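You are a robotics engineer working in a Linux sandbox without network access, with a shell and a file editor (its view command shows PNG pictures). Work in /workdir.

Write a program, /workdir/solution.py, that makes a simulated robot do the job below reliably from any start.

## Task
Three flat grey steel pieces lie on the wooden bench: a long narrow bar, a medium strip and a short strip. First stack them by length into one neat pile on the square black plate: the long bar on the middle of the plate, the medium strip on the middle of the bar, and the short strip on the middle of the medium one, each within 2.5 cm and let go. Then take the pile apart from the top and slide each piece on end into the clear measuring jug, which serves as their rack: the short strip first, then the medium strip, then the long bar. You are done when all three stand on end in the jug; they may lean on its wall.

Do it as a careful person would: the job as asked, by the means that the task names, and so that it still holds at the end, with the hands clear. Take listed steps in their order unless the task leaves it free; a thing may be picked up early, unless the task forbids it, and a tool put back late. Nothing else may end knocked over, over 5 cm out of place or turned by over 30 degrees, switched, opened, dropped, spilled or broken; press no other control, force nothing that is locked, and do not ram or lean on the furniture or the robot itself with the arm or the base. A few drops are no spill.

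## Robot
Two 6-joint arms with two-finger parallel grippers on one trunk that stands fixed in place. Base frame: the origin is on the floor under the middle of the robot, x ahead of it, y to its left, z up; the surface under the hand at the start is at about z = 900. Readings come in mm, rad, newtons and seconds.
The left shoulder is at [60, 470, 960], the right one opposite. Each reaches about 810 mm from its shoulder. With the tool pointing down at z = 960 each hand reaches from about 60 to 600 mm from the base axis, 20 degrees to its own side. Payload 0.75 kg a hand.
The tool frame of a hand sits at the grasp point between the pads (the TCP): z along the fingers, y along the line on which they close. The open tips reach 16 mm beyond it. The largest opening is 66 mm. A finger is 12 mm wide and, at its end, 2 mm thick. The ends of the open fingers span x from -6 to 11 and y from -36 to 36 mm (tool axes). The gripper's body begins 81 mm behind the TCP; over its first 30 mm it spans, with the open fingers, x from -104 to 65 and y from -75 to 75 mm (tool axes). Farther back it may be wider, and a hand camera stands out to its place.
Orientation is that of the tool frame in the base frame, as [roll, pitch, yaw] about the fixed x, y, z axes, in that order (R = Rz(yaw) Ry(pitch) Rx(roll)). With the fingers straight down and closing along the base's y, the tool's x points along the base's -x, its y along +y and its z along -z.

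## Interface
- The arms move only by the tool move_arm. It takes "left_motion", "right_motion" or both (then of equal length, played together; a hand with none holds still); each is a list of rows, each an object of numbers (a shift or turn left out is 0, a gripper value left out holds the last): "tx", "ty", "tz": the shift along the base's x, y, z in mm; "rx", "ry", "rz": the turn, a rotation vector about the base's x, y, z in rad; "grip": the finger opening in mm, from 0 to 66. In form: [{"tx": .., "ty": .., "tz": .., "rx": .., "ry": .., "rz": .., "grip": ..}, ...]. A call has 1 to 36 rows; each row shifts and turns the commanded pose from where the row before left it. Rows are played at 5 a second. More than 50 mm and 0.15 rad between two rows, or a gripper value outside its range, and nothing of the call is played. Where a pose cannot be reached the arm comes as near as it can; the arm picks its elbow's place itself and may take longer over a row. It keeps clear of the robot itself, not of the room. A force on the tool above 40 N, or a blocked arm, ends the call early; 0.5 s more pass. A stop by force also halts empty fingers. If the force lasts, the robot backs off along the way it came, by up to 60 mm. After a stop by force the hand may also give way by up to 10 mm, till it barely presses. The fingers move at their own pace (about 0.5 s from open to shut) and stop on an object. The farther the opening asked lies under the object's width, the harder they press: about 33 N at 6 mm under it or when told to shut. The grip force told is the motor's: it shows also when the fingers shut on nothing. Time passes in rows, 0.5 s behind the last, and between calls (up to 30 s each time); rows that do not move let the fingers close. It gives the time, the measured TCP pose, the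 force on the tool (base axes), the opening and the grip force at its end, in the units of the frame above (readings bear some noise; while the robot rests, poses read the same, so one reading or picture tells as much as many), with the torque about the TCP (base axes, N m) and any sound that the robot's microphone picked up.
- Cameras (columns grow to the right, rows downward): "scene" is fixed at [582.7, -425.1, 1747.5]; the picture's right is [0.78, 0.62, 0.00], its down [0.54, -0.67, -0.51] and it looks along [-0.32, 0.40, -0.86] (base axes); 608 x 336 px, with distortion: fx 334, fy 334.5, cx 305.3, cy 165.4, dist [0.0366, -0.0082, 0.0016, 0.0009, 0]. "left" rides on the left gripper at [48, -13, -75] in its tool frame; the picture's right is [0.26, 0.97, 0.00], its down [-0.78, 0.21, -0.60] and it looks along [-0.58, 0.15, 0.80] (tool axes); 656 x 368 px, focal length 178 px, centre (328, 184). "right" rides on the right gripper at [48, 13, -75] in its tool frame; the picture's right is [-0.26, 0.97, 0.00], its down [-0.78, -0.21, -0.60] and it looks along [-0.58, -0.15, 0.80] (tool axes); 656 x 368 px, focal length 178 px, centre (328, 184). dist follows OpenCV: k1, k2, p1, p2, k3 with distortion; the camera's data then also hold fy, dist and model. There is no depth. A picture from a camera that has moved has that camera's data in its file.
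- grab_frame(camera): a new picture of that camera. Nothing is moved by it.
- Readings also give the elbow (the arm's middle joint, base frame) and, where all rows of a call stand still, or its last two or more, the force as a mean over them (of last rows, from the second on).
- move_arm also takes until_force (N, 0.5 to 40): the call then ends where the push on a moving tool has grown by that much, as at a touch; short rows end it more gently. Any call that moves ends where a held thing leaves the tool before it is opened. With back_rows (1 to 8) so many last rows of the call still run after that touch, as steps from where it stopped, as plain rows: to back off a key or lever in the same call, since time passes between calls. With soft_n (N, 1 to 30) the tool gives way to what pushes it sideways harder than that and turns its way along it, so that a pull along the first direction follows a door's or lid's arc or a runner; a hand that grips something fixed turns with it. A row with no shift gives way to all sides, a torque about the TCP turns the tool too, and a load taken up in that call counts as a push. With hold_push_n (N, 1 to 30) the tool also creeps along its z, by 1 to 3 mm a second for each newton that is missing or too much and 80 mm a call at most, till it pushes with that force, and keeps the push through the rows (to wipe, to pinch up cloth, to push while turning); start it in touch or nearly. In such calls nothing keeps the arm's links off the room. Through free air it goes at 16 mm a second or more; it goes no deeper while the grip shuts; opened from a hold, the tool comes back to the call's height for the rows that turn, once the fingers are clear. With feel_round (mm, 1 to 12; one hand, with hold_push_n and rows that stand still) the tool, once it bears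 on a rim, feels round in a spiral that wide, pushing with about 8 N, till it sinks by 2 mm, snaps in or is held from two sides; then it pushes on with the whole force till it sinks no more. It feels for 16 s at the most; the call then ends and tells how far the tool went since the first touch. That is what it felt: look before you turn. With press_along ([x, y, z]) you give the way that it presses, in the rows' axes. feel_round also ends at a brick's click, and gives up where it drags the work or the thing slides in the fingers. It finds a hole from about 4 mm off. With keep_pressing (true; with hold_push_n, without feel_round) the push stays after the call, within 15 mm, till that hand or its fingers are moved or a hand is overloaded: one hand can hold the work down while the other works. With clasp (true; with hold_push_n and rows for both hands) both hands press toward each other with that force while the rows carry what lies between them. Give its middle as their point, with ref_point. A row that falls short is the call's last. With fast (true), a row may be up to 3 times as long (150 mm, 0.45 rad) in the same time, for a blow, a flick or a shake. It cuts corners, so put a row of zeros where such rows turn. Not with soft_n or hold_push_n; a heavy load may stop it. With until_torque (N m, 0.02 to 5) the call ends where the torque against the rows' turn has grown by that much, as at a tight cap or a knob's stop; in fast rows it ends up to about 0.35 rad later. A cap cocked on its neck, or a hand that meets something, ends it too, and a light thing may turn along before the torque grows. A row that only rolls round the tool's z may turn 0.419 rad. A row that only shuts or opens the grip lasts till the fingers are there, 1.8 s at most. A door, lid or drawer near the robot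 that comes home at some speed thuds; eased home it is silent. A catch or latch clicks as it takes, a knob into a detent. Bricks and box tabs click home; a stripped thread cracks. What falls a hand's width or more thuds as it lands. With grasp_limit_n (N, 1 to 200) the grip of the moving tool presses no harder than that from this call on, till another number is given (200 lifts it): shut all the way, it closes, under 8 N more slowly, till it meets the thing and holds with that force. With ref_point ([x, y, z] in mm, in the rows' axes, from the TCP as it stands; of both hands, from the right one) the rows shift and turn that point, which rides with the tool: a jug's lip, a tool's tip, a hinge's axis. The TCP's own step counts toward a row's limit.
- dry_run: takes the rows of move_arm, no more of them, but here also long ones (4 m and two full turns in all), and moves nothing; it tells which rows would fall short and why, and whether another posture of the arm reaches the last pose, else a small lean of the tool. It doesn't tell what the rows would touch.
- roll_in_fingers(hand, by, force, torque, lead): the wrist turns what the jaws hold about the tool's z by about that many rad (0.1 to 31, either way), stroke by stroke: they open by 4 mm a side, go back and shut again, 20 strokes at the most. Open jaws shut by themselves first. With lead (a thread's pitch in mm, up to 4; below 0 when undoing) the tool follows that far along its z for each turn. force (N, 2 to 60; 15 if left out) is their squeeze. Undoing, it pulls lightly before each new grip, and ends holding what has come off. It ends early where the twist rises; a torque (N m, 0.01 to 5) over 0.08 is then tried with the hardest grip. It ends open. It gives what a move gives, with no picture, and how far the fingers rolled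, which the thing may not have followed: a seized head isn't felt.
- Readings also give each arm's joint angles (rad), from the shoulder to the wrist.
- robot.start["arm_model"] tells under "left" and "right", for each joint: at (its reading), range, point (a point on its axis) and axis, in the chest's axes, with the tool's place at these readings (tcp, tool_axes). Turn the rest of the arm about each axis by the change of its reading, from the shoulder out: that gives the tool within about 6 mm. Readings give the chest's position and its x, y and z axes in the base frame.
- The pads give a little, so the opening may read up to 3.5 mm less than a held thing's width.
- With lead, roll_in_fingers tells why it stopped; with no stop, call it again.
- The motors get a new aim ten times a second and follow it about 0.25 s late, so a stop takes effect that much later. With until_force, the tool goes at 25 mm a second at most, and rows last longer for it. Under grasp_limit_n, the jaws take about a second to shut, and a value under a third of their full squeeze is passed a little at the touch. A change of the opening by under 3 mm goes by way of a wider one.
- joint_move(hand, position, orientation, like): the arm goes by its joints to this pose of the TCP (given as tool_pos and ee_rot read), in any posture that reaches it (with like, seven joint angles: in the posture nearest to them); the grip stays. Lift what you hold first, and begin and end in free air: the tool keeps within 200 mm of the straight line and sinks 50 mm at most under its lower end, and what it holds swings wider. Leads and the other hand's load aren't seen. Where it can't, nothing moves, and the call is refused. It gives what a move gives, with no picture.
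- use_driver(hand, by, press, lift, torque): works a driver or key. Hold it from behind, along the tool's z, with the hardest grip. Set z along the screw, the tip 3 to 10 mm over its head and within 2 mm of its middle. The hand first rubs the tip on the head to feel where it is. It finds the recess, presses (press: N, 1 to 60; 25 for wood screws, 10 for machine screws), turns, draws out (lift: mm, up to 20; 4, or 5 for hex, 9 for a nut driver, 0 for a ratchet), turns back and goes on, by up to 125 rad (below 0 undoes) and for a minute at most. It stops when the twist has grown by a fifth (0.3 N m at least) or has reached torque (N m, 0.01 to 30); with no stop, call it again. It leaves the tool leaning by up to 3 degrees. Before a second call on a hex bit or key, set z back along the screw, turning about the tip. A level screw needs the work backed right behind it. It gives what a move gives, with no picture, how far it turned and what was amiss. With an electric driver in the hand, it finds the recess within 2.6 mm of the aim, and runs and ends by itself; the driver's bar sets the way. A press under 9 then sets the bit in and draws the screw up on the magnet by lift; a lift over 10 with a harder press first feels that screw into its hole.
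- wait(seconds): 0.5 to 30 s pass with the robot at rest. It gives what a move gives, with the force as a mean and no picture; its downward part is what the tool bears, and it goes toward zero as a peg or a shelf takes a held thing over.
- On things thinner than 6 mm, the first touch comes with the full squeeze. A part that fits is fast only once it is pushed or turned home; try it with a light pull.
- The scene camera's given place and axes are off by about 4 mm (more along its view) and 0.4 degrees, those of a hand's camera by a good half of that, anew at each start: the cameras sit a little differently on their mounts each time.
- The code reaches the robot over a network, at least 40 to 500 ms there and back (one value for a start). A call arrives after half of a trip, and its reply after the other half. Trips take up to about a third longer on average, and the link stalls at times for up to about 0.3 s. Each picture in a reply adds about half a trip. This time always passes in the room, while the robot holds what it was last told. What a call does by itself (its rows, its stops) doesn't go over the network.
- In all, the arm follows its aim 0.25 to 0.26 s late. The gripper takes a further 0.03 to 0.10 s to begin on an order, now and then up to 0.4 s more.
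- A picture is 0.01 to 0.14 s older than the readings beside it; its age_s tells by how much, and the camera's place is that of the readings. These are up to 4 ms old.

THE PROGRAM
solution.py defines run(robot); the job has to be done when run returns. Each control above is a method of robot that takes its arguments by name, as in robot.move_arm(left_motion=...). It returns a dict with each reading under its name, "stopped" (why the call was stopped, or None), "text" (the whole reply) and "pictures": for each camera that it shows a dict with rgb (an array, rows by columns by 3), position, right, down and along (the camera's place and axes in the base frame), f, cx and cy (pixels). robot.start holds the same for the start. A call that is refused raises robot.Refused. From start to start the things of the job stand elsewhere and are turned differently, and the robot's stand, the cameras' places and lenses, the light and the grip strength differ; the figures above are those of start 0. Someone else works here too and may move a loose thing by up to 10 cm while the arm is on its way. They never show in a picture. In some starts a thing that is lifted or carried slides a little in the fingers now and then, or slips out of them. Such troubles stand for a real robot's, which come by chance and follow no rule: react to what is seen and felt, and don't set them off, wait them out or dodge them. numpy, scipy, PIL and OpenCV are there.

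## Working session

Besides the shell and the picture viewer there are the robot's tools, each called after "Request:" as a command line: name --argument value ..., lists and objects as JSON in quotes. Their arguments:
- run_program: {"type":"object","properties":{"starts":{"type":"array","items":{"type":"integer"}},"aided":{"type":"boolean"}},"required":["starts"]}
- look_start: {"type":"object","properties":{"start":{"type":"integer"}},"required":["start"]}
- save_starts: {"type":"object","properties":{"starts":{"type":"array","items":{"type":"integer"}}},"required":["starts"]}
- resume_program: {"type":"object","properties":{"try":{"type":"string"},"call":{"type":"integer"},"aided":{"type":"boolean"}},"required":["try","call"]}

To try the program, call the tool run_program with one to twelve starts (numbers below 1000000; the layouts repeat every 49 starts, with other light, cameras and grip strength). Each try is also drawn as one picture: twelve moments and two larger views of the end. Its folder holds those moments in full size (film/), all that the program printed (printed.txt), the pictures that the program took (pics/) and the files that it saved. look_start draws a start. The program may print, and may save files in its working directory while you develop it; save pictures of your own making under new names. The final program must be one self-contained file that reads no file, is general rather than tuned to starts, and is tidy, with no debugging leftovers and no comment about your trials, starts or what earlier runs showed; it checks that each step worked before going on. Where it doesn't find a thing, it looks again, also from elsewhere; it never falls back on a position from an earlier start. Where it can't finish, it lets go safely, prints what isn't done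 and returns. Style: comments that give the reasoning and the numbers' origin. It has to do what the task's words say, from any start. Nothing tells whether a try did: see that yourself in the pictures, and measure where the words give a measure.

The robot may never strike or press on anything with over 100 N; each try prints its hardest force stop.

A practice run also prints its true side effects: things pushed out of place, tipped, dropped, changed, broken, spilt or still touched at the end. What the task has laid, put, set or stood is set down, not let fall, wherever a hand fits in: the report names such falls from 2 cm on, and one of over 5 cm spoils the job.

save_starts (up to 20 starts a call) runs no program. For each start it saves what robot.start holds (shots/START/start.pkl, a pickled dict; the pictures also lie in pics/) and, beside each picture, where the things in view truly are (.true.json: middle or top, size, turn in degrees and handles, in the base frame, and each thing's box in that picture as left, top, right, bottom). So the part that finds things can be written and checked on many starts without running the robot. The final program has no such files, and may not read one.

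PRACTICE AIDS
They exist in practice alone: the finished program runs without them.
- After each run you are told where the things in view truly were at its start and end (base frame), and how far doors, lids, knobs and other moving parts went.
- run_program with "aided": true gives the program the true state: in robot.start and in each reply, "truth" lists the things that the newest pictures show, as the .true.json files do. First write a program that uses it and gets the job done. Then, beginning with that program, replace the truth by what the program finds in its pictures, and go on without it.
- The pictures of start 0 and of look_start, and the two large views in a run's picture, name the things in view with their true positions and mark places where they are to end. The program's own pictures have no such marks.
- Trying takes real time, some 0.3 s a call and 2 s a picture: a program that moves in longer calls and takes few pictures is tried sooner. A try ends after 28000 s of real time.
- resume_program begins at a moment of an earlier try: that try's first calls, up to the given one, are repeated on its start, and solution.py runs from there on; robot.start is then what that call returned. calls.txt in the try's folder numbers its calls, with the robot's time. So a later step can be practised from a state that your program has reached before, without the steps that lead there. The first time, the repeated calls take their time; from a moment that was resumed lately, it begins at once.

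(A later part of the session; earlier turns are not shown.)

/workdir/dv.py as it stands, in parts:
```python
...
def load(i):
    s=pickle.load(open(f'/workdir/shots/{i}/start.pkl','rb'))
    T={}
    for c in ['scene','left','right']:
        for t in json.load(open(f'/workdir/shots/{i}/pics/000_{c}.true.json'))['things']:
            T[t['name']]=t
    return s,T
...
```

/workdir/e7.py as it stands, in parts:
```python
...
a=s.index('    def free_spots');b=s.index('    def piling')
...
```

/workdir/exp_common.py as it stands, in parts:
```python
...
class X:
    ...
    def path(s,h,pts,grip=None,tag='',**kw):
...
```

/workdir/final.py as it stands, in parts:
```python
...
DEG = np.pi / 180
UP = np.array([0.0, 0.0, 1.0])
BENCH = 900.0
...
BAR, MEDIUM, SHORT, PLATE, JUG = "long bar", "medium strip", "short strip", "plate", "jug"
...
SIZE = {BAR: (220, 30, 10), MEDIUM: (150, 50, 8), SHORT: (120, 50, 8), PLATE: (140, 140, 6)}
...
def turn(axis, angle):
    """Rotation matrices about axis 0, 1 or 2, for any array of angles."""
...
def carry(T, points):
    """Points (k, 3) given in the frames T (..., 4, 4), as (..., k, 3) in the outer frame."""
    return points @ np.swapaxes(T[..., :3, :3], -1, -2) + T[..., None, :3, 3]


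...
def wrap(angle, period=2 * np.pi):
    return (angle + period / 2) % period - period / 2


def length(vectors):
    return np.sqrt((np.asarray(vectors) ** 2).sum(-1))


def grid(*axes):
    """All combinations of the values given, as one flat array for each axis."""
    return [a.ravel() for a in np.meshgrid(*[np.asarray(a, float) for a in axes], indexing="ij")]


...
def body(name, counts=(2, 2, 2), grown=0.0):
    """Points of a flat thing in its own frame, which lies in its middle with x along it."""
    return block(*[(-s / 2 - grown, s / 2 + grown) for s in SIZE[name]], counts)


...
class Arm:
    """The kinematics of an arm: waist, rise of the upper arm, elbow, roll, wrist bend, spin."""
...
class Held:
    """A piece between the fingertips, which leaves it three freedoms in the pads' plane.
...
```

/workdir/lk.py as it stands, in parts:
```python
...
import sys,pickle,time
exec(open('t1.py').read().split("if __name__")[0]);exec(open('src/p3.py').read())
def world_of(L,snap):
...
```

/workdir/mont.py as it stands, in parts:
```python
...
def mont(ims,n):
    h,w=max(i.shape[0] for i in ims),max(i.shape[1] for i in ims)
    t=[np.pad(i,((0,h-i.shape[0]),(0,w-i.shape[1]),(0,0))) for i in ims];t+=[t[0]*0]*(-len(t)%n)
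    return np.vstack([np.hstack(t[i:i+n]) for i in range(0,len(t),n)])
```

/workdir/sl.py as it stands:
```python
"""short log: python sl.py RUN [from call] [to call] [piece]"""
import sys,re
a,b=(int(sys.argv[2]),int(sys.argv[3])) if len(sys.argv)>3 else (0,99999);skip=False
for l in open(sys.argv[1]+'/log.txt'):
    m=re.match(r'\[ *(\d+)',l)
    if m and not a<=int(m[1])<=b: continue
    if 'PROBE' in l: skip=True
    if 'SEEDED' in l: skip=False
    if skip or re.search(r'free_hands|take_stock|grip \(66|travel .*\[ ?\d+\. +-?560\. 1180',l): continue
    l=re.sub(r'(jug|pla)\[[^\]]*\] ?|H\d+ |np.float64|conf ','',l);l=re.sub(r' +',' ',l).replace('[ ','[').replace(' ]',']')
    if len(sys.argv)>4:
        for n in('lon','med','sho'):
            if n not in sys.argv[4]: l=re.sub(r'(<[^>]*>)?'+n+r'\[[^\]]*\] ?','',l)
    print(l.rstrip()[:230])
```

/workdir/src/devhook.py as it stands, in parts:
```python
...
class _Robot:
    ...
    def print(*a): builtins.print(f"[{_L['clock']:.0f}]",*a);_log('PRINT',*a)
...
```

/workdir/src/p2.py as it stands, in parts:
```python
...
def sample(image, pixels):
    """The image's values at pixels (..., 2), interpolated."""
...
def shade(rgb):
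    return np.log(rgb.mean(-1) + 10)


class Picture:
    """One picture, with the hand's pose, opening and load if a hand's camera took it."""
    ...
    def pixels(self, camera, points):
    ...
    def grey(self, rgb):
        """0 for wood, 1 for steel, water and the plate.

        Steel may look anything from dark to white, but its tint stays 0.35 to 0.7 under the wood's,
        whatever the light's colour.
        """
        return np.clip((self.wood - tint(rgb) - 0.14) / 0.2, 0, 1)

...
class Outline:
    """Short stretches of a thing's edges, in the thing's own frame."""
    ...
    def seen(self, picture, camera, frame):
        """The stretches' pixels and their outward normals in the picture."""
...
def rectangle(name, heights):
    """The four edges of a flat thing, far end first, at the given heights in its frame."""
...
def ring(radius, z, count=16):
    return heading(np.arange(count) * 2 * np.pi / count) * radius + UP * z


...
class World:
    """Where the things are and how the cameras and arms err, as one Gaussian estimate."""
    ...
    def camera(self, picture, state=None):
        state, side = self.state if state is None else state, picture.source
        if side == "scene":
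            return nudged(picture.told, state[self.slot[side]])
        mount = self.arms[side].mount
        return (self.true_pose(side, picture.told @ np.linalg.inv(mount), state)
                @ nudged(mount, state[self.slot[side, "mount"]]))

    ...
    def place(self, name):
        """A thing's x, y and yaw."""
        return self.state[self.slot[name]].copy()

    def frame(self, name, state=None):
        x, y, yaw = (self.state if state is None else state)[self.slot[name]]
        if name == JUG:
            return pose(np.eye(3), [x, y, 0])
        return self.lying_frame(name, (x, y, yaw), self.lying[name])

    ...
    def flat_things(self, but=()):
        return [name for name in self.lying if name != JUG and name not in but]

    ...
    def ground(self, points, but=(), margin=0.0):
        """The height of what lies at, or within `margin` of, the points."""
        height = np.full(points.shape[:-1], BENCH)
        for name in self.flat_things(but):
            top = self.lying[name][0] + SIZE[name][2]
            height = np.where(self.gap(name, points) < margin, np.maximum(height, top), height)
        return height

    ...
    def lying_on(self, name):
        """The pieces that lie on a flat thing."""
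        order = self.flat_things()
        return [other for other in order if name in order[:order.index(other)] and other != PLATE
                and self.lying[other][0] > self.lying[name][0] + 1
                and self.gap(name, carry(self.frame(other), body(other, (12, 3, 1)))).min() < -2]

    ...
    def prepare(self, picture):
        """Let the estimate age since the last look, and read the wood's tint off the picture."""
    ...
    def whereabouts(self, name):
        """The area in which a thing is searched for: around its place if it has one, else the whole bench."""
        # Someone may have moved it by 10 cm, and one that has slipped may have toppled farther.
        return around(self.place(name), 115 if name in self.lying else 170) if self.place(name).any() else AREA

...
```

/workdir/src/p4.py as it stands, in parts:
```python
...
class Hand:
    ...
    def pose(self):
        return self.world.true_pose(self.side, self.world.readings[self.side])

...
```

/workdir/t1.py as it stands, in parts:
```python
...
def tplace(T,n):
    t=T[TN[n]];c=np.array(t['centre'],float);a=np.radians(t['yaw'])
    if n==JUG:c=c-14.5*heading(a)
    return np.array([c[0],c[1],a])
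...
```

View /workdir/dev/a.png

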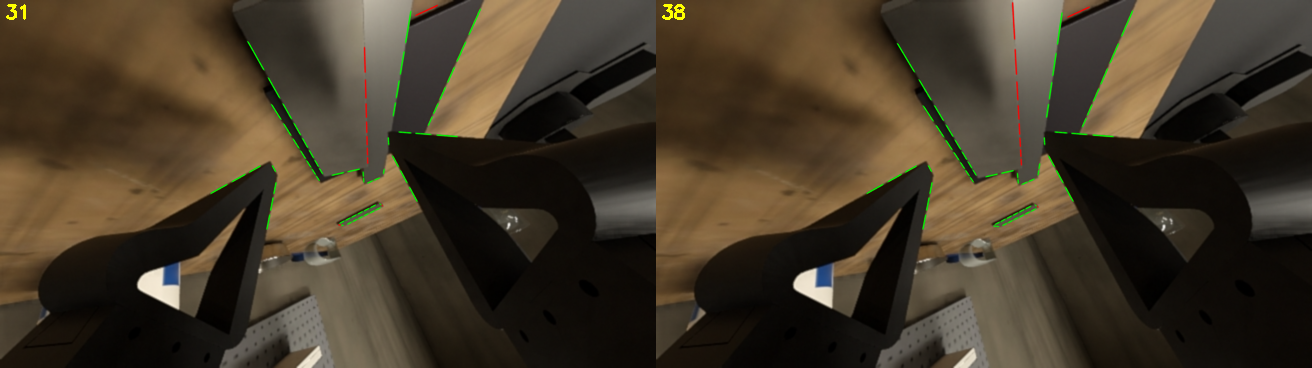

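```bash
cd /workdir; cat t1.py; python sl.py runs/040_start25 0 400 med | cut -c1-220 | head -90
```

```text
exec(open('src/p1.py').read());exec(open('src/p2.py').read())
import pickle,time,sys
from dv import load,mont
np.set_printoptions(precision=1,suppress=True,linewidth=200)
TN={BAR:'sawn flat bar',MEDIUM:'long butt strip',SHORT:'short butt strip',PLATE:'scaly cover plate',JUG:'water jug'}
def tplace(T,n):
    t=T[TN[n]];c=np.array(t['centre'],float);a=np.radians(t['yaw'])
    if n==JUG:c=c-14.5*heading(a)
    return np.array([c[0],c[1],a])
def show(w,pic,s=1):
    im=cv2.resize(pic.rgb[:,:,::-1].clip(0,255).astype(np.uint8),None,fx=s,fy=s,interpolation=cv2.INTER_CUBIC)
    for n in list(w.lying)+([None] if pic.source!='scene' else []):
        o=w.outline(pic,n) if n else w.fingertips(pic);px,nr=w.view(pic,o,w.state);off,st,sh=pic.snap(px,nr,2,o.contrast,w.blind(pic,n) if n else pic.blind(None,[],0))
        for p,a,b in zip(px,st,sh):
            if b: cv2.polylines(im,[np.round(((p+.5)*s-.5)*16).astype(np.int32)],False,(0,255,0) if a>.45 else (0,0,255),1,cv2.LINE_AA,4)
    return im
def errs(w,T): return ' '.join(f"{n[:3]}{(lambda d:np.r_[d[:2],wrap(d[2],np.pi/(2 if n==PLATE else 1))/DEG*(n!=JUG)])(w.place(n)-tplace(T,n))}" for n in w.lying)
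if __name__=='__main__':
  ims=[]
  for i in (0,4,13,27):
    s,_=load(i);L=pickle.load(open(f'runs/008_start{i}/log.pkl','rb'));w=World({h:Arm(h,s) for h in('left','right')})
    for n in (PLATE,JUG)+PIECES: w.put(n,tplace(L[0]['T'],n)+[3,-3,.02])
    for k,l in enumerate(L):
        t0=time.time();w.readings={h:a.reading(l['state']) for h,a in w.arms.items()}
        pic=Picture(l['cam'],l['pic'],l['state'].get(l['cam']+'_gripper_width',66));w.prepare(pic);c0=w.camera(pic);f=w.refine(pic,w.align(pic));c1=w.camera(pic)
        if k%4==0 or k<2: print(i,l['cam'][0],'d',(c1-c0)[:3,3],'%.1f'%(length((c1-c0)[:3,:3].ravel())/1.41/DEG),{(n or 'f')[:3]:round(float(v),1) for n,v in f.items()},errs(w,l['T']),'%.1fs'%(time.time()-t0))
        if k in(0,1,14) and i!=4: ims.append(show(w,pic))
  cv2.imwrite('dev/a.png',mont([cv2.resize(m,(656,368)) for m in ims],3))
[7 15] look#0 scene cam [0.2 0.5 1.9] jug,lon,med,pla,sho pla=0.97 sho=1.00 med=0.96 lon=0.98 jug=1.00 seen jug,lon,med,pla,sho med[-14.2 5.4 -0.1] 2.3s
[7 15] STOCK med[-14.2 5.4 -0.1]
[10 23] travel right [349. -204. 1074.] yt[44. -0.] off [-2.5 2.6 0.1] room 326 el 68
[11 23] look#1 right cam [-11.2 4.5 3.] f,lon,med seen med[-11. 5.5 -0.9] 0.1s
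[14 28] travel right [260. -27. 1124.] yt[47. 20.] off [-0.9 0.3 0.3] room 211 el 51
[15 28] look#2 right cam [2.3 -2.5 -0.3] f,lon,med,pla,sho seen med[-10. 3.6 -0.6] 0.1s
[21 40] travel left [509. 356. 1074.] yt[-16. 10.] off [1.3 2.3 -1.1] room 98 el 58
[22 40] look#3 left cam [-4.7 -1.8 0.2] f,pla,sho seen med[-9.2 4. -0.6] 0.1s
[25 46] travel left [380. 84. 1069.] yt[-52. 20.] off [-2.2 -2.4 -3.] room 70 el 60
[26 46] look#4 left cam [-1.8 2.6 0.9] f,lon,pla seen med[-9.6 1.4 -0.5] 0.1s
[26 46] pick right long bar 0.00
[32 60] travel right [405. -81. 957.] yt[-0. 30.] off [0.2 0.5 0.7] room 190 el 71
[33 60] look#5 right cam [1.5 -1.7 -1.7] f,lon,med seen lon med[-8.8 1.5 -0.3] 0.1s
[34 62] grip ((44.5),) -> 44.0
[42 69] lower -> 1.5 off [0.1 1.8 1.5] el 70
[43 69] look#6 right cam [0.1 -0.4 0.5] lon,med seen lon med[-8.6 1.9 -0.3] 0.1s
[44 71] grip (0, 200.0) -> 29.8
[46 74] put right ['plate']
[49 79] travel right [390. 16. 965.] yt[72. 30.] off [-0.3 0.5 0.1] room 92 el 59 held err [-9.1 1.1 -0.1] tilt 1 z [944.0, 957.0]
[50 79] look#7 right cam [0.1 0.2 0.4] pla=0.40/1 seen med[-8.5 1.8 -0.3] 0.1s
[51 79] look#8 scene cam [0. 0.3 0.6] jug,pla,sho seen pla med[-8.5 1.4 -0.3] 0.1s
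[61 89] lower -> 0.2 off [-0.6 1. 0.2] el 56 held err [-9.3 0.9 0.2] tilt 0 z [906.0, 916.0]
[61 89] let_go right
[62 90] grip (46,) -> 45.6
[66 94] look#9 right cam [-1.5 -0.6 0.1] f,lon,pla,sho seen lon med[-9.4 1.5 -0.3] 0.1s
[66 94] pick right medium strip 0.00
[69 99] travel right [315. -204. 957.] yt[-0. 30.] off [-1. -0.2 2.] room 317 el 108
[70 99] look#10 right cam [-0.7 1.7 -0.1] f,lon,med seen med med[-9.4 0.7 -0.3] 0.1s
[72 101] grip ((66.0),) -> 65.9
[81 110] lower -> 2.6 off [1. 1.4 2.3] el 110
[82 110] look#11 right cam [-0.3 -0.1 0.5] f,med seen med med[-9.3 1. -0.3] 0.1s
[83 112] grip (0, 200.0) -> 49.8
[88 120] travel right [361. 26. 979.] yt[62. 30.] off [0.8 0.1 -1.1] room 91 el 62 held err [-11. 2.9 -0.8] tilt 0 z [957.0, 966.0]
[93 126] grip (0,) -> 0.0
[93 126] PRINT Trying again: TEST 1 medium strip side 28 along -6 yaw -10.
[114 155] SEEDED <[911.9 -0.7 12.8] t12 z912.0>med[-8.9 -1.2 0.]
[114 155] pick left medium strip 0.00
[118 161] travel left [355. 56. 974.] yt[-111. 14.] off [-2.4 -0.4 -0.] room 32 el 71
[119 161] look#17 left cam [1.6 0.2 -1.] f,lon,med seen med <[911.9 -0.7 12.8] t12 z912.0>med[-9. -0.6 0.4] 0.1s
[120 163] grip (6,) -> 5.1
[129 171] lower -> 1.1 off [0.3 -2.5 1.1] el 72
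[131 174] grip ((66.0),) -> 65.5
[137 180] lower -> None off [-0.3 2.5 0.2] el 73
[138 180] look#18 left cam [0.6 0.6 -0.2] f,lon med=0.48/3 seen med <[911.9 -0.7 12.8] t12 z911.0>med[-4.9 -0.4 -2.6] 0.6s
[139 182] grip (0, 200.0) -> 49.8
[144 196] travel left [382. 44. 982.] yt[36. 14.] off [0.5 -0.9 1.4] room 72 el 33 held err [-6.4 0.2 0.3] tilt 1 z [962.0, 971.0]
[149 204] grip (0,) -> 0.2
[149 204] PRINT Trying again: TEST 2 medium strip side 10 along 10 yaw -36.
[175 250] SEEDED med[-8.7 -2.1 0.]
[175 250] pick right medium strip 0.00
[178 253] travel right [365. 29. 973.] yt[37. 35.] off [-0.4 1.7 -4.1] room 114 el 62
[179 253] look#24 right cam [0.1 0.6 -0.7] f,lon,med,pla seen med med[-8.6 -1.8 -0.3] 0.1s
[182 257] grip (6,) -> 5.9
[190 264] lower -> 2.4 off [0.4 1.5 2.4] el 57
[192 267] grip ((66.0),) -> 66.0
[199 274] lower -> None off [-0.4 -1.4 -0.4] el 58
[200 274] look#25 right cam [0.7 0.2 -0.1] f,med,pla seen med med[-10.6 -3.7 -0.1] 0.1s
[201 276] grip (0, 200.0) -> 49.8
[206 282] travel right [415. -32. 979.] yt[75. 35.] off [-0.2 -0.5 4.8] room 155 el 68 held err [-11.2 -2.3 0.6] tilt 1 z [960.0, 971.0]
[211 289] grip (0,) -> 0.1
[211 289] PRINT Trying again: TEST 3 medium strip side -36 along -37 yaw 3.
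[236 330] SEEDED <[911. -0. 12.5] t12 z911.0>med[-8.6 -2.1 0.]
[236 330] pick right medium strip 0.00
[243 346] travel right [427. -32. 969.] yt[73. 30.] off [1.1 -0.2 1.1] room 205 el 55
[244 346] look#31 right cam [1.3 -1.5 -1.1] f,lon,sho med=0.35/2 seen <[911. -0. 12.5] t12 z911.0>med[-8.4 -1.1 -0.5] 0.5s
[245 346] look#32 scene cam [0.1 0.1 0.1] jug,lon,pla,sho med=0.64/80 seen <[911. -0. 12.5] t12 z911.0>med[-8.5 -1.7 -0.5] 0.3s
[247 350] PRINT Trying again: the medium strip does not lie as it did.
[272 396] SEEDED <[911. -0. 12.5] t12 z911.0>med[-8.5 -2.3 0.]
[272 396] pick right medium strip 0.00
[279 412] travel right [427. -32. 969.] yt[73. 30.] off [-0.3 0.7 -0.2] room 204 el 55
[280 412] look#38 right cam [-0. -0.6 -0.1] f,lon,sho med=0.37/2 seen <[911. -0. 12.5] t12 z911.0>med[-8.2 -1.2 -0.5] 0.6s
[281 412] look#39 scene cam [0.1 0.1 0.1] jug,lon,pla,sho med=0.64/81 seen <[911. -0. 12.5] t12 z911.0>med[-8.3 -1.8 -0.6] 0.3s
[281 412] PRINT Trying again: the medium strip does not lie as it did.
[306 457] SEEDED <[911. -0. 12.5] t12 z911.0>med[-8.5 -2.4 0.]
[306 457] pick right medium strip 0.00
[313 474] travel right [427. -33. 969.] yt[73. 30.] off [0.8 -1.2 -0.3] room 206 el 55
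[314 474] look#45 right cam [0.8 -0.4 -0.1] f,lon,pla,sho med=0.37/0 seen <[911. -0. 12.5] t12 z911.0>med[-6.3 -2.9 -3.3] 0.6s
[315 474] look#46 scene cam [0.1 -0. 0.1] jug,lon,pla,sho med=0.65/84 seen <[911. -0. 12.5] t12 z911.0>med[-6.3 -2.9 -3.3] 0.4s
[317 477] PRINT Trying again: the medium strip does not lie as it did.
[345 530] SEEDED <[911. -0. 12.5] t12 z911.0>med[-8.8 -2.4 0.]
[345 530] pick right medium strip 0.00
[348 534] travel right [426. -32. 969.] yt[73. 30.] off [-2.4 1.9 -1.4] room 203 el 55
[349 534] look#52 right cam [0.7 0.2 -1.] f,lon,pla,sho med=0.39/0 seen <[911. -0. 12.5] t12 z911.0>med[-6.4 -3.4 -3.5] 0.6s
[350 534] look#53 scene cam [0. -0. 0.1] jug,lon,pla,sho med=0.67/84 seen <[911. -0. 12.5] t12 z911.0>med[-6.4 -3.2 -3.5] 0.3s
[352 538] travel right [427. -34. 969.] yt[70. 30.] off [0.5 -1. 4.9] room 206 el 58
[353 538] look#54 right cam [0.2 -0.1 -0.2] f,lon med=0.40/0 seen <[911. -0. 12.5] t12 z911.0>med[-6.3 -3.3 -3.5] 0.6s
[354 538] look#55 scene cam [0. -0. 0.1] jug,lon,pla,sho med=0.66/84 seen <[911. -0. 12.5] t12 z911.0>med[-6.3 -3.2 -3.5] 0.3s
[355 540] PRINT Trying again: the medium strip does not lie as it did.
[377 569] SEEDED <[911. -0. 12.5] t12 z911.0>med[-9.2 -2.2 0.]
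[377 569] pick right medium strip 0.00
```

```bash
cd /workdir; export OMP_NUM_THREADS=1; cat > jv.py <<'E'
"""view jumble looks cropped round the piece: python jv.py name... (-o overlay truth)"""
import sys,glob,pickle
exec(open('lk.py').read().split("if __name__")[0].replace('.split("if __name','.split("if __nam'))if 0 else None
exec(open('t1.py').read().split("if __name__")[0]);exec(open('src/p3.py').read())
_st={}
def held_of(t): return None if t is None else Held(*t)
def loadj(f):
    e=pickle.load(open(f if '/' in f else f'dev/j/{f}.pkl','rb'));e['data']['rgb']=cv2.imdecode(e['data']['rgb'],1);return e
def worldj(e,key='before'):
    if e['run'] not in _st: _st[e['run']]=pickle.load(open(f"dev/start_{e['run']}.pkl",'rb'))
    w=World({h:Arm(h,_st[e['run']]) for h in('left','right')});w.__dict__.update(pickle.loads(pickle.dumps(e[key])));w.loads={k:held_of(v) for k,v in w.loads.items()};return w
def picj(e): return Picture(e['source'],e['data'],e['opening'],held_of(e['held']))
def crop(w,pic,c,im=None,size=(330,250),s=1):
    cam=w.camera(pic);px=pic.pixels(cam,ring(120,915)+[c[0],c[1],0]);m=pic.pixels(cam,np.array([c[0],c[1],915.]));r=np.clip(np.median(length(px-m)),25,200)
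    k=size[0]/2/r;im=pic.rgb[:,:,::-1].clip(0,255).astype(np.uint8) if im is None else im
    m=(m+.5)*s-.5;k/=s
    return cv2.warpAffine(im,np.array([[k,0,size[0]/2-k*m[0]],[0,k,size[1]/2-k*m[1]]]),size,flags=cv2.INTER_CUBIC)
if __name__=='__main__':
    ims=[]
    for f in sys.argv[1:]:
        e=loadj(f);w=worldj(e,'after');pic=picj(e);im=crop(w,pic,tplace(e['T'],e['name']));cv2.putText(im,f"{e['run'][9:]}_{e['idx']} {e['name'][:3]} t{e['T'][TN[e['name']]]['tilt']}",(3,14),0,.5,(0,255,255),1);ims.append(im)
    cv2.imwrite('dev/a.png',mont(ims,5))
E
python - <<'E'
import glob,pickle,collections
P=collections.defaultdict(list)
for f in sorted(glob.glob('dev/j/*.pkl')):
    e=pickle.load(open(f,'rb'))
    TN={'long bar':'sawn flat bar','medium strip':'long butt strip','short strip':'short butt strip'}
    t=e['T'][TN[e['name']]]
    P[(e['run'],e['name'][:3],tuple(round(x/4) for x in t['centre'][:2]),t['tilt'])].append(str(e['idx'])+e['source'][0]+('p' if e.get('probe') else ''))
for k,v in P.items(): print(k,' '.join(v[:14]),len(v))
E
```

```text
('040_start13', 'med', (108, -28), 12) 13sp 14rp 15rp 16rp 17rp 18r 6
('040_start13', 'med', (106, -29), 0) 19r 20r 2
('040_start13', 'med', (104, -30), 0) 21r 22r 2
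('040_start13', 'med', (103, -30), 0) 23r 24r 2
('040_start13', 'med', (103, -28), 9) 25r 26sp 27rp 28rp 29rp 30rp 31r 7
('040_start13', 'med', (103, -28), 8) 32r 33sp 34rp 35rp 36rp 37rp 38r 39r 8
('040_start13', 'med', (119, -19), 0) 44sp 45rp 46rp 47rp 48rp 49r 50r 7
('040_start13', 'med', (109, -26), 13) 51sp 52rp 53rp 54rp 55rp 56r 57r 58sp 59rp 60rp 61rp 62rp 63r 13
('040_start13', 'med', (109, -27), 12) 64r 65sp 66rp 67rp 68rp 69rp 70r 7
('040_start13', 'med', (109, -28), 12) 71r 72sp 73rp 74rp 75rp 76rp 77r 7
('040_start13', 'med', (109, -29), 0) 78r 79sp 80rp 81rp 82rp 83rp 84r 7
('040_start13', 'med', (108, -29), 0) 85r 86r 2
('040_start13', 'med', (105, -30), 0) 87r 88r 89r 3
('040_start13', 'sho', (102, -31), 0) 95sp 96rp 97rp 98rp 99rp 100r 101r 7
('040_start13', 'sho', (124, -11), 26) 102sp 103rp 104rp 105rp 106rp 107s 108s 109s 110s 111s 10
('040_start25', 'med', (93, 11), 12) 12sp 13lp 14lp 15lp 16lp 17l 6
('040_start25', 'med', (92, 11), 12) 18l 1
('040_start25', 'med', (99, 12), 0) 19sp 20lp 21lp 22rp 23rp 24r 6
('040_start25', 'med', (100, 13), 0) 25r 1
('040_start25', 'med', (108, -1), 12) 26sp 27rp 28lp 29lp 30lp 31r 32s 33sp 34rp 35rp 36lp 37lp 38r 39s 46
('040_start30', 'med', (121, -67), 0) 16sp 17rp 18rp 19rp 20rp 21r 22r 7
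('040_start30', 'med', (119, -67), 0) 23sp 24rp 25rp 26rp 27rp 28r 29r 7
('040_start30', 'med', (121, 5), 12) 34sp 35rp 36lp 37lp 38lp 39l 6
('040_start30', 'med', (120, 5), 12) 40l 41sp 42rp 43lp 44lp 45lp 46l 7
('040_start30', 'med', (114, 3), 0) 47l 48l 49l 3
('040_start30', 'med', (124, 17), 0) 50sp 51rp 52lp 53lp 54lp 55l 56l 7
('040_start30', 'med', (134, 19), 13) 57sp 58lp 59rp 60lp 61lp 62l 6
('040_start30', 'med', (134, 20), 13) 63l 1
('040_start30', 'med', (134, 20), 12) 64sp 65lp 66lp 67rp 68rp 69l 6
('040_start30', 'med', (134, 21), 12) 70l 1
('040_start30', 'sho', (126, 1), 21) 76sp 77rp 78lp 79lp 80lp 81s 82s 83s 84s 85s 10
('040_start35', 'med', (128, -9), 0) 16sp 17rp 18rp 19rp 20rp 21s 22s 23s 24s 25s 10
('040_start40', 'med', (86, -44), 13) 11sp 12rp 13rp 14rp 15rp 16r 6
('040_start40', 'med', (86, -44), 12) 17r 1
('040_start40', 'med', (84, -48), 8) 18sp 19rp 20rp 21rp 22rp 23r 6
('040_start40', 'med', (84, -49), 8) 24r 25sp 26rp 27rp 28rp 29rp 30r 31r 8
('040_start40', 'med', (95, -32), 12) 32sp 33rp 34rp 35rp 36rp 37r 6
('040_start40', 'med', (94, -31), 12) 38r 39sp 40rp 41rp 42rp 43rp 44r 7
('040_start40', 'med', (95, -30), 12) 45r 46sp 47rp 48rp 49rp 50rp 51r 52r 8
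('040_start40', 'med', (96, -30), 12) 53sp 54rp 55rp 56rp 57rp 58r 59s 60r 8
('040_start40', 'med', (96, -29), 12) 61sp 62rp 63rp 64rp 65rp 66r 6
('040_start40', 'med', (104, -29), 0) 67r 68r 69r 3
('040_start40', 'sho', (88, -25), 0) 75sp 76rp 77rp 78rp 79rp 80r 81r 7
('040_start40', 'sho', (94, -38), 0) 82sp 83rp 84rp 85rp 86rp 87r 88s 89r 90sp 91rp 92rp 93rp 94rp 95r 15
('040_start40', 'sho', (94, -37), 0) 97r 98sp 99rp 100rp 101rp 102rp 103r 104s 105r 106sp 107rp 108rp 109rp 110rp 67
('040_start47', 'med', (116, -76), 0) 11sp 12rp 13rp 14rp 15rp 16r 17r 7
('040_start47', 'med', (106, -2), 0) 18sp 19rp 20lp 21rp 22rp 23r 24r 7
('040_start47', 'med', (103, -6), 15) 25sp 26rp 27lp 28rp 29rp 30r 6
('040_start47', 'med', (103, -6), 14) 31r 1
('040_start47', 'med', (104, -16), 14) 32sp 33rp 34rp 35rp 36rp 37r 6
('040_start47', 'med', (104, -16), 13) 38r 1
('040_start47', 'sho', (97, -7), 0) 44sp 45rp 46rp 47lp 48lp 49r 6
('040_start47', 'sho', (96, -7), 0) 50r 51sp 52rp 53lp 54rp 55rp 56r 57r 8
('040_start47', 'sho', (130, -14), 11) 58sp 59rp 60rp 61rp 62rp 63r 6
('040_start47', 'sho', (130, -13), 11) 64r 1
('040_start47', 'med', (116, -11), 0) 69sp 70rp 71rp 72rp 73rp 74r 6
('040_start47', 'med', (118, -15), 0) 75r 76r 77r 3
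('040_start47', 'med', (119, -20), 0) 78sp 79rp 80rp 81rp 82rp 83r 84r 7
('040_start47', 'med', (103, -50), 0) 85sp 86rp 87rp 88rp 89rp 5
('040_start6', 'med', (121, -3), 8) 21sp 22lp 23rp 24lp 25lp 26l 6
('040_start6', 'med', (120, -4), 8) 27l 28sp 29lp 30rp 31rp 32rp 33l 7
('040_start6', 'med', (119, -6), 7) 34l 35sp 36rp 37rp 38lp 39lp 40l 7
('040_start6', 'med', (118, -6), 7) 41l 42sp 43rp 44rp 45rp 46rp 47l 48l 49sp 50rp 51rp 52rp 53rp 54l 14
('040_start6', 'med', (118, -7), 7) 55l 1
('040_start6', 'med', (109, -1), 12) 56sp 57rp 58rp 59lp 60lp 61l 6
('040_start6', 'med', (109, 0), 12) 62l 1
('040_start6', 'med', (118, 17), 13) 63sp 64rp 65lp 66rp 67rp 68l 6
('040_start6', 'med', (116, 18), 12) 69l 70sp 71lp 72lp 73rp 74rp 75l 7
('040_start6', 'med', (115, 19), 11) 76l 77sp 78lp 79lp 80rp 81rp 82l 7
('040_start6', 'med', (114, 19), 11) 83l 84sp 85lp 86lp 87rp 88rp 89l 7
('040_start6', 'med', (114, 20), 0) 90l 1
('040_start6', 'med', (115, 15), 0) 91sp 92rp 93lp 94lp 95lp 96s 97l 7
('040_start6', 'med', (110, 19), 0) 98l 99l 100l 3
('040_start6', 'sho', (117, -9), 24) 106sp 107rp 108rp 109rp 110rp 111r 112r 7
('040_start6', 'sho', (120, 0), 0) 113sp 114lp 115lp 116lp 117lp 118r 6
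('040_start6', 'sho', (119, 0), 0) 119r 1
('040_start9', 'med', (112, -12), 9) 13sp 1
('040_start9', 'med', (113, -12), 9) 14rp 15rp 16rp 17rp 18r 5
('040_start9', 'med', (113, -12), 8) 19r 1
('040_start9', 'med', (94, -30), 0) 20sp 21rp 22rp 23rp 24rp 25r 6
('040_start9', 'med', (88, -34), 4) 26r 27r 28r 3
('040_start9', 'med', (85, -34), 4) 29sp 30rp 31rp 32rp 33rp 34r 35r 7
('040_start9', 'med', (105, -30), 11) 36sp 37rp 38rp 39rp 40rp 41r 42r 7
('040_start9', 'sho', (141, 52), 0) 52sp 53lp 54lp 55lp 56lp 57l 58l 7
('040_start9', 'sho', (113, -6), 0) 63sp 64rp 65rp 66rp 67rp 68s 69r 7
('040_start9', 'sho', (130, -11), 0) 70r 71r 72r 3
```

```bash
cd /workdir; export OMP_NUM_THREADS=1; python jv.py 040_start25_0{26,27,28,29,30} 040_start13_{102,103,104,105,106} 040_start40_0{82,83,84,85,86} 040_start6_0{21,22,23,24,25}
```

```text
(no output)
```

View /workdir/dev/a.png

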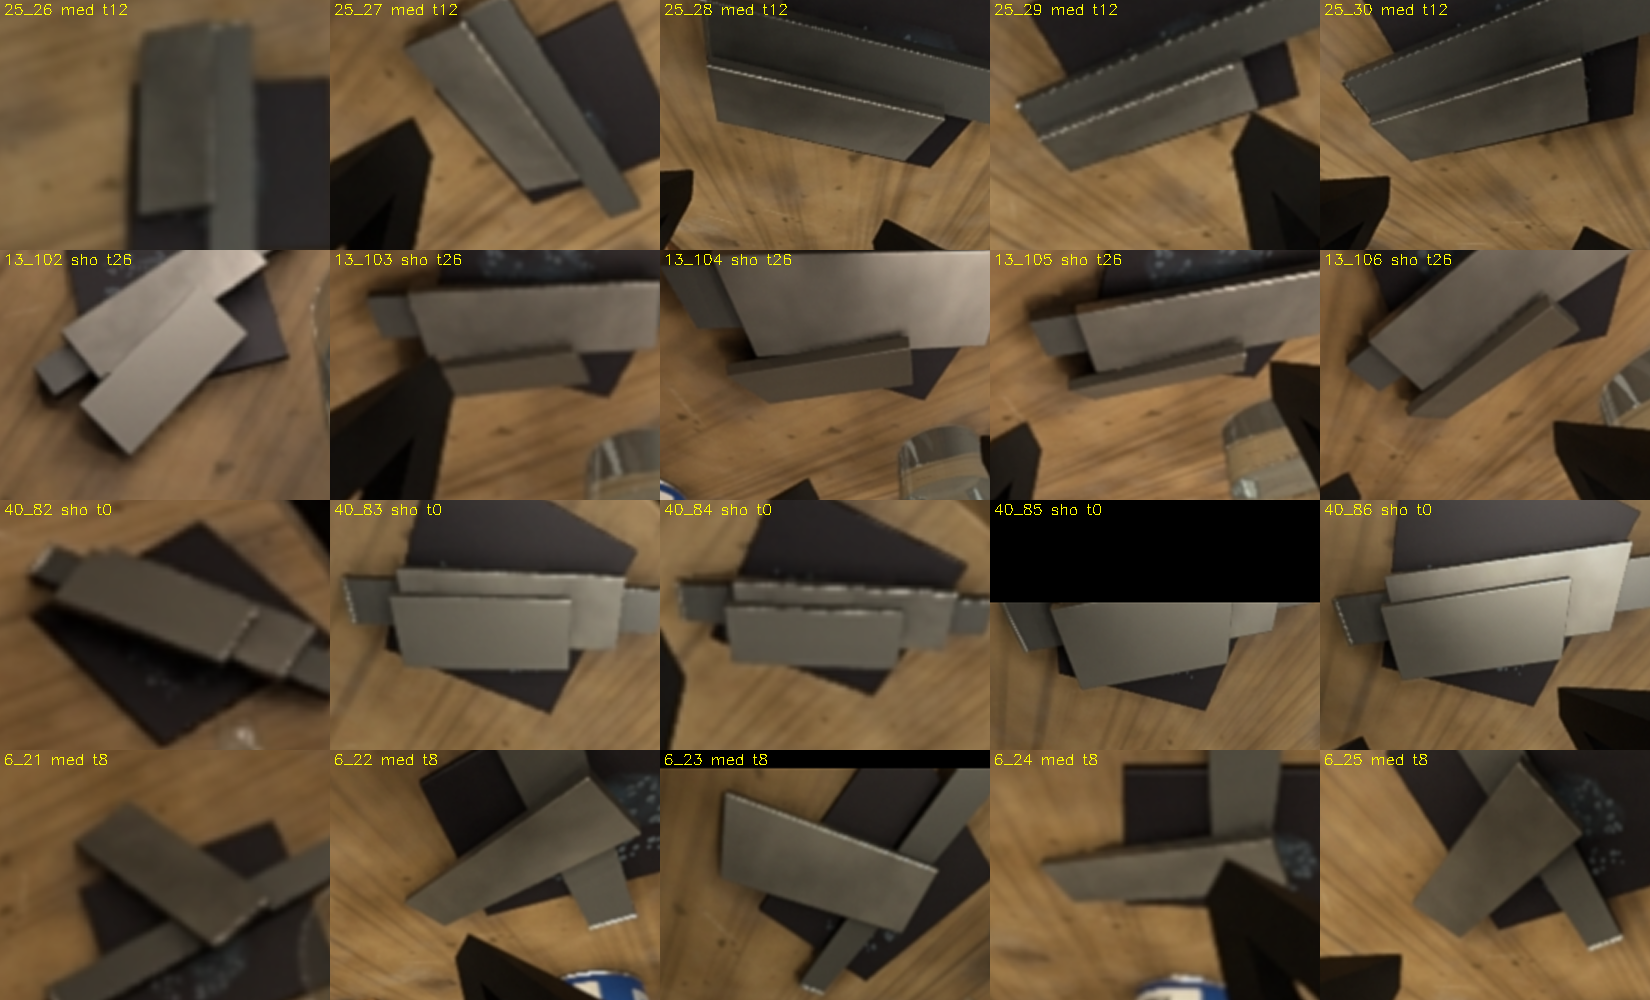

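```bash
cd /workdir; export OMP_NUM_THREADS=1; mkdir -p bak/c11a; cp src/*.py bak/c11a/; cat > heap.py <<'E'
def resting2(self, name, places, counts=(37, 17, 1)):
    places = np.asarray(places, float)
    local = body(name, counts, -1.0) + [0.013, 0.007, 0]
    heights = self.ground(carry(pose(turn(2, places[..., 2]), places * [1, 1, 0]), local), [name, *self.lying_on(name)]).reshape(-1, len(local))
    terms, rows = np.c_[np.ones(len(local)), local[:, :2]], np.arange(len(heights))
    feet = np.tile([0, counts[1] - 1, len(local) - counts[1] // 2 - 1], (len(rows), 1))
    for _ in range(12):
        inverse = np.linalg.inv(terms[feet])
        plane = (inverse @ heights[rows[:, None], feet, None])[..., 0]
        highest = np.argmax(heights - plane @ terms.T, 1)
        shares = (terms[highest, None] @ inverse)[:, 0]
        feet[rows, np.argmax(shares / (inverse[:, 0] + 1e-9), 1)] = highest
    return plane.reshape(places.shape)
def frames_of(name, place, rest):
    R = turn(2, place[..., 2]) @ turn(1, -rest[..., 1]) @ turn(0, rest[..., 2])
    return pose(R, place * [1, 1, 0] + UP * (rest[..., :1] + SIZE[name][2] / 2))
def evidence(self, picture, name):
    camera = self.camera(picture)
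    labels = np.zeros(picture.rgb.shape[:2], np.uint8)
    for k, other in enumerate(self.flat_things([name])):
        cv2.fillConvexPoly(labels, cv2.convexHull(np.round(picture.pixels(camera, carry(self.frame(other), body(other))) * 8).astype(np.int32)), 1 if other == PLATE else 2 + k, shift=3)
    blind = self.blind(picture, name) > 0.2
    light = shade(picture.rgb)
    on = (labels == 1) & ~blind
    dark = np.percentile(light[on], 40) if on.any() else 0
    odd = np.select([blind | (labels > 1), labels == 1], [0.5, np.clip((light - dark - PA) / PB, 0, 1)], picture.grey(picture.rgb))
    return picture, camera, np.dstack([picture.grey(picture.rgb), light, 2 * odd - 1, np.where(blind, -50, labels.astype(float))]).astype(np.float32)
PA, PB, RW = 0.15, 0.25, 1.0
def heap_score(self, name, views, places, reach, detail=False):
    frames = frames_of(name, places, resting2(self, name, places, (13, 7, 1) if reach > 3 else (25, 17, 1)))
    outline = Outline(name, rectangle(name, [SIZE[name][2] / 2] * 4), None, 15)
    middles = outline.points.mean(1)
    face = carry(frames, body(name, (8, 3, 1), -6.0) * [1, 1, 0] + UP * SIZE[name][2] / 2)
    edge, beyond = carry(frames, middles), carry(frames, middles + reach * outline.outward)
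    total = [];det=[]
    for picture, camera, layers in views:
        pixels = picture.pixels(camera, edge)
        step = picture.pixels(camera, beyond) - pixels
        step *= np.maximum(2 / (length(step)[..., None] + 1e-6), 1)
        (a, on, b), (light_a, light, light_b), _, (under, _, behind) = np.moveaxis(sample(layers, np.stack([pixels - step, pixels, pixels + step])), -1, 0)
        change = np.ptp([light_a, light, light_b], axis=0)
        found = np.clip(a - b + a * b * np.clip((change - EA) / EB, 0, 1), 0, 1)
        p1 = np.where(behind > 1.5, 0.6, 0.9)
        p0 = np.where(np.abs(under - behind) < 0.3, 0.15, np.where(np.minimum(under, behind) > 1.5, 0.6, 0.9))
        odds = np.log((p1 * found + (1 - p1) * (1 - found)) / (p0 * found + (1 - p0) * (1 - found))) + EC * (found - 0.5)
        odds = np.where(np.minimum(under, behind) < 0, 0, odds).mean(-1)
        region = sample(layers, picture.pixels(camera, face))[..., 2].mean(-1)
        total.append(odds + RW * region);det.append((odds,region))
    return det if detail else np.sum(total, 0)
EA, EB, EC = 0.05, 0.15, 0.5
def search_heap(self, name, views, area):
    rng = np.random.default_rng(0)
    places = np.stack(grid(np.arange(area[0], area[1], 12), np.arange(area[2], area[3], 12), np.arange(0, 180, 12) * DEG), -1)
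    places = places[self.ground(places, [name], SIZE[name][0] / 2) > BENCH]
    for reach in (8, 6, 4, 3, 2, 1.5, 1):
        score = heap_score(self, name, views, places, reach)
        order = np.argsort(-score)
        _, first = np.unique(np.round(places[order] / [reach, reach, reach * DEG]), axis=0, return_index=True)
        elite = places[order[np.sort(first)[:int(12 * reach)]]]
        places = np.concatenate([elite, np.repeat(elite, 20, 0) + rng.normal(size=(20 * len(elite), 3)) * 0.6 * reach * np.array([1, 1, DEG])])
    return score.max(), elite[0]
E
cat > t50.py <<'E'
exec(open('jv.py').read().split("if __name__=='__main__':\n    ims")[0]);exec(open('heap.py').read())
import os
def groups():
    if os.path.exists('dev/groups.pkl'): return pickle.load(open('dev/groups.pkl','rb'))
    G=[];seen=set()
    for f in sorted(glob.glob('dev/j/*.pkl')):
        e=pickle.load(open(f,'rb'))
        if e.get('probe'):
            if e['source']=='scene':
                t=e['T'][TN[e['name']]];k=(e['run'],e['name'],tuple(round(x/8) for x in t['centre'][:2]));G.append([] if k not in seen else None);seen.add(k)
            if G[-1] is not None: G[-1].append(f)
    G=[g for g in G if g];pickle.dump(G,open('dev/groups.pkl','wb'));return G
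def perr(w,e,n,p):
    t=tplace(e['T'],n);off=(w.place(PLATE)-tplace(e['T'],PLATE))*[1,1,0];d=p-t-off
    return np.r_[d[:2]@turn(2,t[2])[:2,:2],wrap(d[2],np.pi)/DEG]
if __name__=='__main__':
  for g in groups()[int(sys.argv[1])::2]:
    E=[loadj(f) for f in g];n=E[0]['name'];V=[]
    for e in E:
        pic=picj(e);worldj(e).prepare(pic);w=worldj(e,'after');V.append(evidence(w,pic,n))
    out=f"{E[0]['run'][9:]}_{E[0]['idx']} {n[:3]} t{e['T'][TN[n]]['tilt']}"
    for k in (1,2,len(V)):
        t0=time.time();s,p=search_heap(w,n,V[:k],w.whereabouts(n));d=perr(w,e,n,p);out+=f" | {s/k:.2f} {d}"+(' BAD' if abs(d).max()>7 else '')
    r=resting2(w,n,p);print(out,'lean %.0f'%(length(r[1:])/DEG),'%.1fs'%(time.time()-t0),flush=True)
E
python -c "
import sys;sys.argv=['x'];__name__='m'
exec(open('t50.py').read());print(len(groups()))"; (python t50.py 0 > dev/o0.txt 2>&1 &  python t50.py 1 > dev/o1.txt 2>&1; wait); cat dev/o0.txt dev/o1.txt
```

```text
52
13_13 med t12 | 1.67 [1.5 1.5 3.3] | 2.01 [1.3 1.7 3.2] | 2.23 [ 1.9 -0.1 -0.2] lean 12 1.0s
13_33 med t8 | 2.64 [ 1.9  2.6 -1.1] | 2.63 [1.9 2.1 0.5] | 2.42 [1.7 1.7 0.3] lean 8 0.9s
13_51 med t13 | 1.87 [-0.  -4.3  0.2] | 2.07 [-0.3  0.7  1.6] | 1.87 [0.3 0.8 0.4] lean 13 1.0s
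13_95 sho t0 | 2.66 [-3.  -2.6 -2.7] | 2.38 [2.2 2.6 0.1] | 1.83 [0.5 0.4 0.9] lean 0 0.8s
25_12 med t12 | 2.56 [ 1.6 -0.3  3.4] | 2.53 [ 2.3 -0.9  2.8] | 2.12 [1.3 0.  1.3] lean 14 1.0s
25_26 med t12 | 2.26 [ 2.6  0.3 -0.5] | 2.19 [ 1.7  1.1 -1. ] | 2.04 [2.1 2.2 0.4] lean 13 0.9s
30_34 med t12 | 1.79 [-1.9 -3.9 -3.4] | 2.12 [-0.5 -1.6 -2.7] | 1.98 [-3.1 -2.  -0.8] lean 12 0.9s
30_50 med t0 | 1.71 [0.8 0.2 4.4] | 1.71 [0.8 1.9 1.3] | 1.77 [-1.1 -1.   0.9] lean 0 0.9s
30_76 sho t21 | 1.51 [ 3.   2.8 -4.4] | 1.44 [ 1.9  0.8 -0.4] | 1.80 [ 1.5  0.4 -0.5] lean 23 0.8s
40_11 med t13 | 2.17 [-4.6  3.  -0.5] | 2.27 [-1.9  0.5  0.6] | 2.39 [-1.9  0.5  0.6] lean 13 0.9s
40_32 med t12 | 2.17 [-4.   2.  -3.7] | 2.11 [-2.8 -1.6 -0.2] | 1.71 [-2.  -2.2 -2. ] lean 14 1.0s
40_75 sho t0 | 1.29 [-1.1  0.3  2.3] | 1.57 [-1.7 -0.1  3. ] | 1.72 [-0.8 -1.5 -0.5] lean 0 0.8s
47_11 med t0 | -0.63 [   0.3 -184.8   87.4] BAD | -0.89 [   0.9 -179.8  -82.5] BAD | -0.44 [  -1.7 -196.   -76.1] BAD lean 0 0.6s
47_25 med t15 | 2.42 [-0.8 -2.  -0.4] | 2.36 [-0.3 -2.1 -0.5] | 2.23 [-1.5 -0.6  0.4] lean 15 0.9s
47_44 sho t0 | 2.46 [3.  4.4 1. ] | 2.65 [1.9 4.9 0.4] | 2.65 [ 0.6  2.  -0. ] lean 0 0.9s
47_58 sho t11 | 2.42 [0.3 5.  0. ] | 1.84 [-1.8 -0.2  1.6] | 2.22 [-2.7  1.6 -0.4] lean 13 0.9s
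47_78 med t0 | 2.85 [-3.   2.3 -0.7] | 2.77 [-1.8  2.  -0.7] | 2.40 [ 0.8 -0.   0.8] lean 0 1.1s
6_21 med t8 | 2.55 [ 0.4 -1.6  2.6] | 2.56 [-2.6 -0.4  0.8] | 2.46 [-2.6 -0.3  1.1] lean 8 0.9s
6_35 med t7 | 2.65 [-2.8  0.5  1.1] | 2.69 [-1.9  1.3  0. ] | 2.64 [-1.2 -0.4  1.2] lean 8 0.9s
6_56 med t12 | 2.20 [ 2.2 -0.3 -2.2] | 1.75 [-1.3  1.7 -1.9] | 1.74 [ 1.2  0.3 -0. ] lean 12 0.9s
6_70 med t12 | 2.54 [0.3 1.8 5.6] | 2.55 [-2.1  2.2  0.8] | 2.00 [-2.  -1.  -0.4] lean 13 0.8s
6_84 med t11 | 2.54 [ 4.8 -0.4  5.3] | 2.56 [-0.4  0.4  0.2] | 2.55 [-1.5  0.8  0.9] lean 12 0.8s
6_106 sho t24 | 2.65 [-1.8 -5.8 -2.8] | 1.66 [ 0.1 -2.3 -0.5] | 1.30 [ 0.3 -1.9  0.1] lean 25 0.8s
9_13 med t9 | 2.85 [ 4.5 -3.3  0.7] | 2.46 [ 4.9 -1.  -0.1] | 2.51 [ 1.8 -0.4  0.7] lean 9 0.9s
9_29 med t4 | 3.03 [ 1.5 -2.4  1.1] | 3.03 [ 1.4 -2.5  1.2] | 2.90 [ 1.3 -1.2  0.7] lean 4 0.9s
9_52 sho t0 | -0.30 [-123.8  252.1   33. ] BAD | -0.33 [-143.6  244.1   43.3] BAD | -0.12 [-113.9  261.7   34.2] BAD lean 24 0.5s
13_26 med t9 | 2.63 [ 3.3  0.3 -1.8] | 2.60 [3.6 1.5 0.1] | 2.47 [1.1 1.6 0.4] lean 8 0.9s
13_44 med t0 | 2.40 [4.6 2.1 2.7] | 2.07 [ 3.7  1.9 -0.1] | 2.07 [ 1.5 -0.  -0.6] lean 0 0.9s
13_65 med t12 | 1.75 [ 1.3 -4.3 -0.3] | 2.06 [ 1.3 -1.9 -0.1] | 1.92 [ 0.6 -0.1  0.3] lean 13 1.0s
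13_102 sho t26 | 2.38 [ 0.2 -5.1 -4.4] | 1.52 [ 4.5  1.8 -4.5] | 1.49 [ 1.7  3.1 -1.3] lean 25 0.9s
25_19 med t0 | 2.26 [ 3.1 -1.6 -1. ] | 2.23 [ 1.7 -1.5 -0.2] | 2.02 [-0.6 -0.1 -1.6] lean 0 1.0s
30_16 med t0 | -0.91 [-196.4 -234.3    3.1] BAD | -0.84 [-196.7 -245.3   -2.9] BAD | -0.67 [-195.5 -242.1   -4.6] BAD lean 20 0.6s
30_41 med t12 | 1.79 [-1.7 -2.4 -3.2] | 2.11 [-0.4 -0.2 -2.5] | 2.15 [-0.9 -1.7 -1. ] lean 12 0.9s
30_57 med t13 | 2.52 [-0.  -2.1  0.4] | 2.53 [ 0.4 -0.6  0.4] | 2.35 [-0.2  0.9  0.2] lean 14 1.0s
35_16 med t0 | 2.40 [-3.5 -3.1 -2. ] | 2.23 [-1.  -2.7 -0.9] | 1.89 [ 1.2 -1.7  1.3] lean 8 0.9s
40_18 med t8 | 2.28 [ 1.8 -3.1 -1.1] | 2.37 [ 2.5 -2.1  0.4] | 2.25 [ 0.7 -2.6  0.3] lean 8 0.9s
40_46 med t12 | 2.45 [ 0.9  0.3 -2.5] | 2.29 [-1.6 -2.1 -0.9] | 1.46 [-1.5 -0.7  0.4] lean 13 0.9s
40_82 sho t0 | 1.04 [-2.  -2.7  0.2] | 1.43 [-2.6 -2.7 -0.4] | 1.48 [-2.  -1.4  0.5] lean 0 0.9s
47_18 med t0 | 1.82 [ 2.3 -3.6 -0.2] | 1.68 [ 1.1 -1.4  1.5] | 1.82 [ 1.2 -0.7  0.3] lean 0 1.0s
47_32 med t14 | 2.50 [ 0.5  3.8 -3.9] | 2.46 [ 2.5  1.1 -1.1] | 2.14 [ 0.5  0.3 -1. ] lean 14 1.0s
47_51 sho t0 | 2.63 [-4.2  4.3 -1.7] | 2.77 [ 0.   2.4 -3. ] | 2.69 [ 0.7  2.5 -2.4] lean 0 0.7s
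47_69 med t0 | 2.36 [-7.5  0.1  0.6] BAD | 1.68 [1.4 0.9 1.6] | 1.45 [ 5.2 -4.7  0.1] lean 0 1.1s
47_85 med t0 | 2.63 [-6.  -0.3 -0.7] | 2.77 [-1.6 -0.3  1.2] | 2.85 [ 0.3 -0.9  0.3] lean 0 0.8s
6_28 med t8 | 2.61 [-1.7  0.8  0.4] | 2.63 [-0.3  0.   1.9] | 2.55 [-0.5  1.1  0. ] lean 8 0.9s
6_42 med t7 | 2.68 [-2.3  1.5 -0.9] | 2.73 [-2.1  1.8 -1.3] | 2.44 [-1.7  0.4  1.7] lean 8 0.9s
6_63 med t13 | 2.52 [-2.2  0.2  2.5] | 2.45 [-2.5 -0.7  2. ] | 1.95 [-1.6 -1.4 -0.2] lean 14 0.9s
6_77 med t11 | 2.54 [1.5 0.6 5.1] | 2.42 [-1.5 -1.4  0.1] | 2.40 [-2.7  0.2 -0.9] lean 12 0.8s
6_91 med t0 | 2.37 [0.6 7.6 0.1] BAD | 1.59 [-1.4  2.8  5. ] | 1.71 [-4.   2.9  0.6] lean 13 0.9s
6_113 sho t0 | 2.14 [ 4.5 15.  -1.8] BAD | 1.97 [ 2.7 -0.9 -1.2] | 1.85 [ 1.2 -1.9  0.4] lean 0 0.8s
9_20 med t0 | 2.18 [ 1.9 -3.7  7.8] BAD | 2.13 [ 2.1 -0.5  2.5] | 2.04 [0.9 0.8 1. ] lean 0 0.9s
9_36 med t11 | 2.09 [-2.2 15.2  1.8] BAD | 2.08 [-0.9  0.5 -0.6] | 2.29 [-0.4 -0.1 -0.4] lean 11 0.9s
9_63 sho t0 | 2.93 [-6.6  0.   1.3] | 2.89 [-1.7  0.4 -2.2] | 2.93 [-1.2 -0.5  0.3] lean 0 0.8s
```

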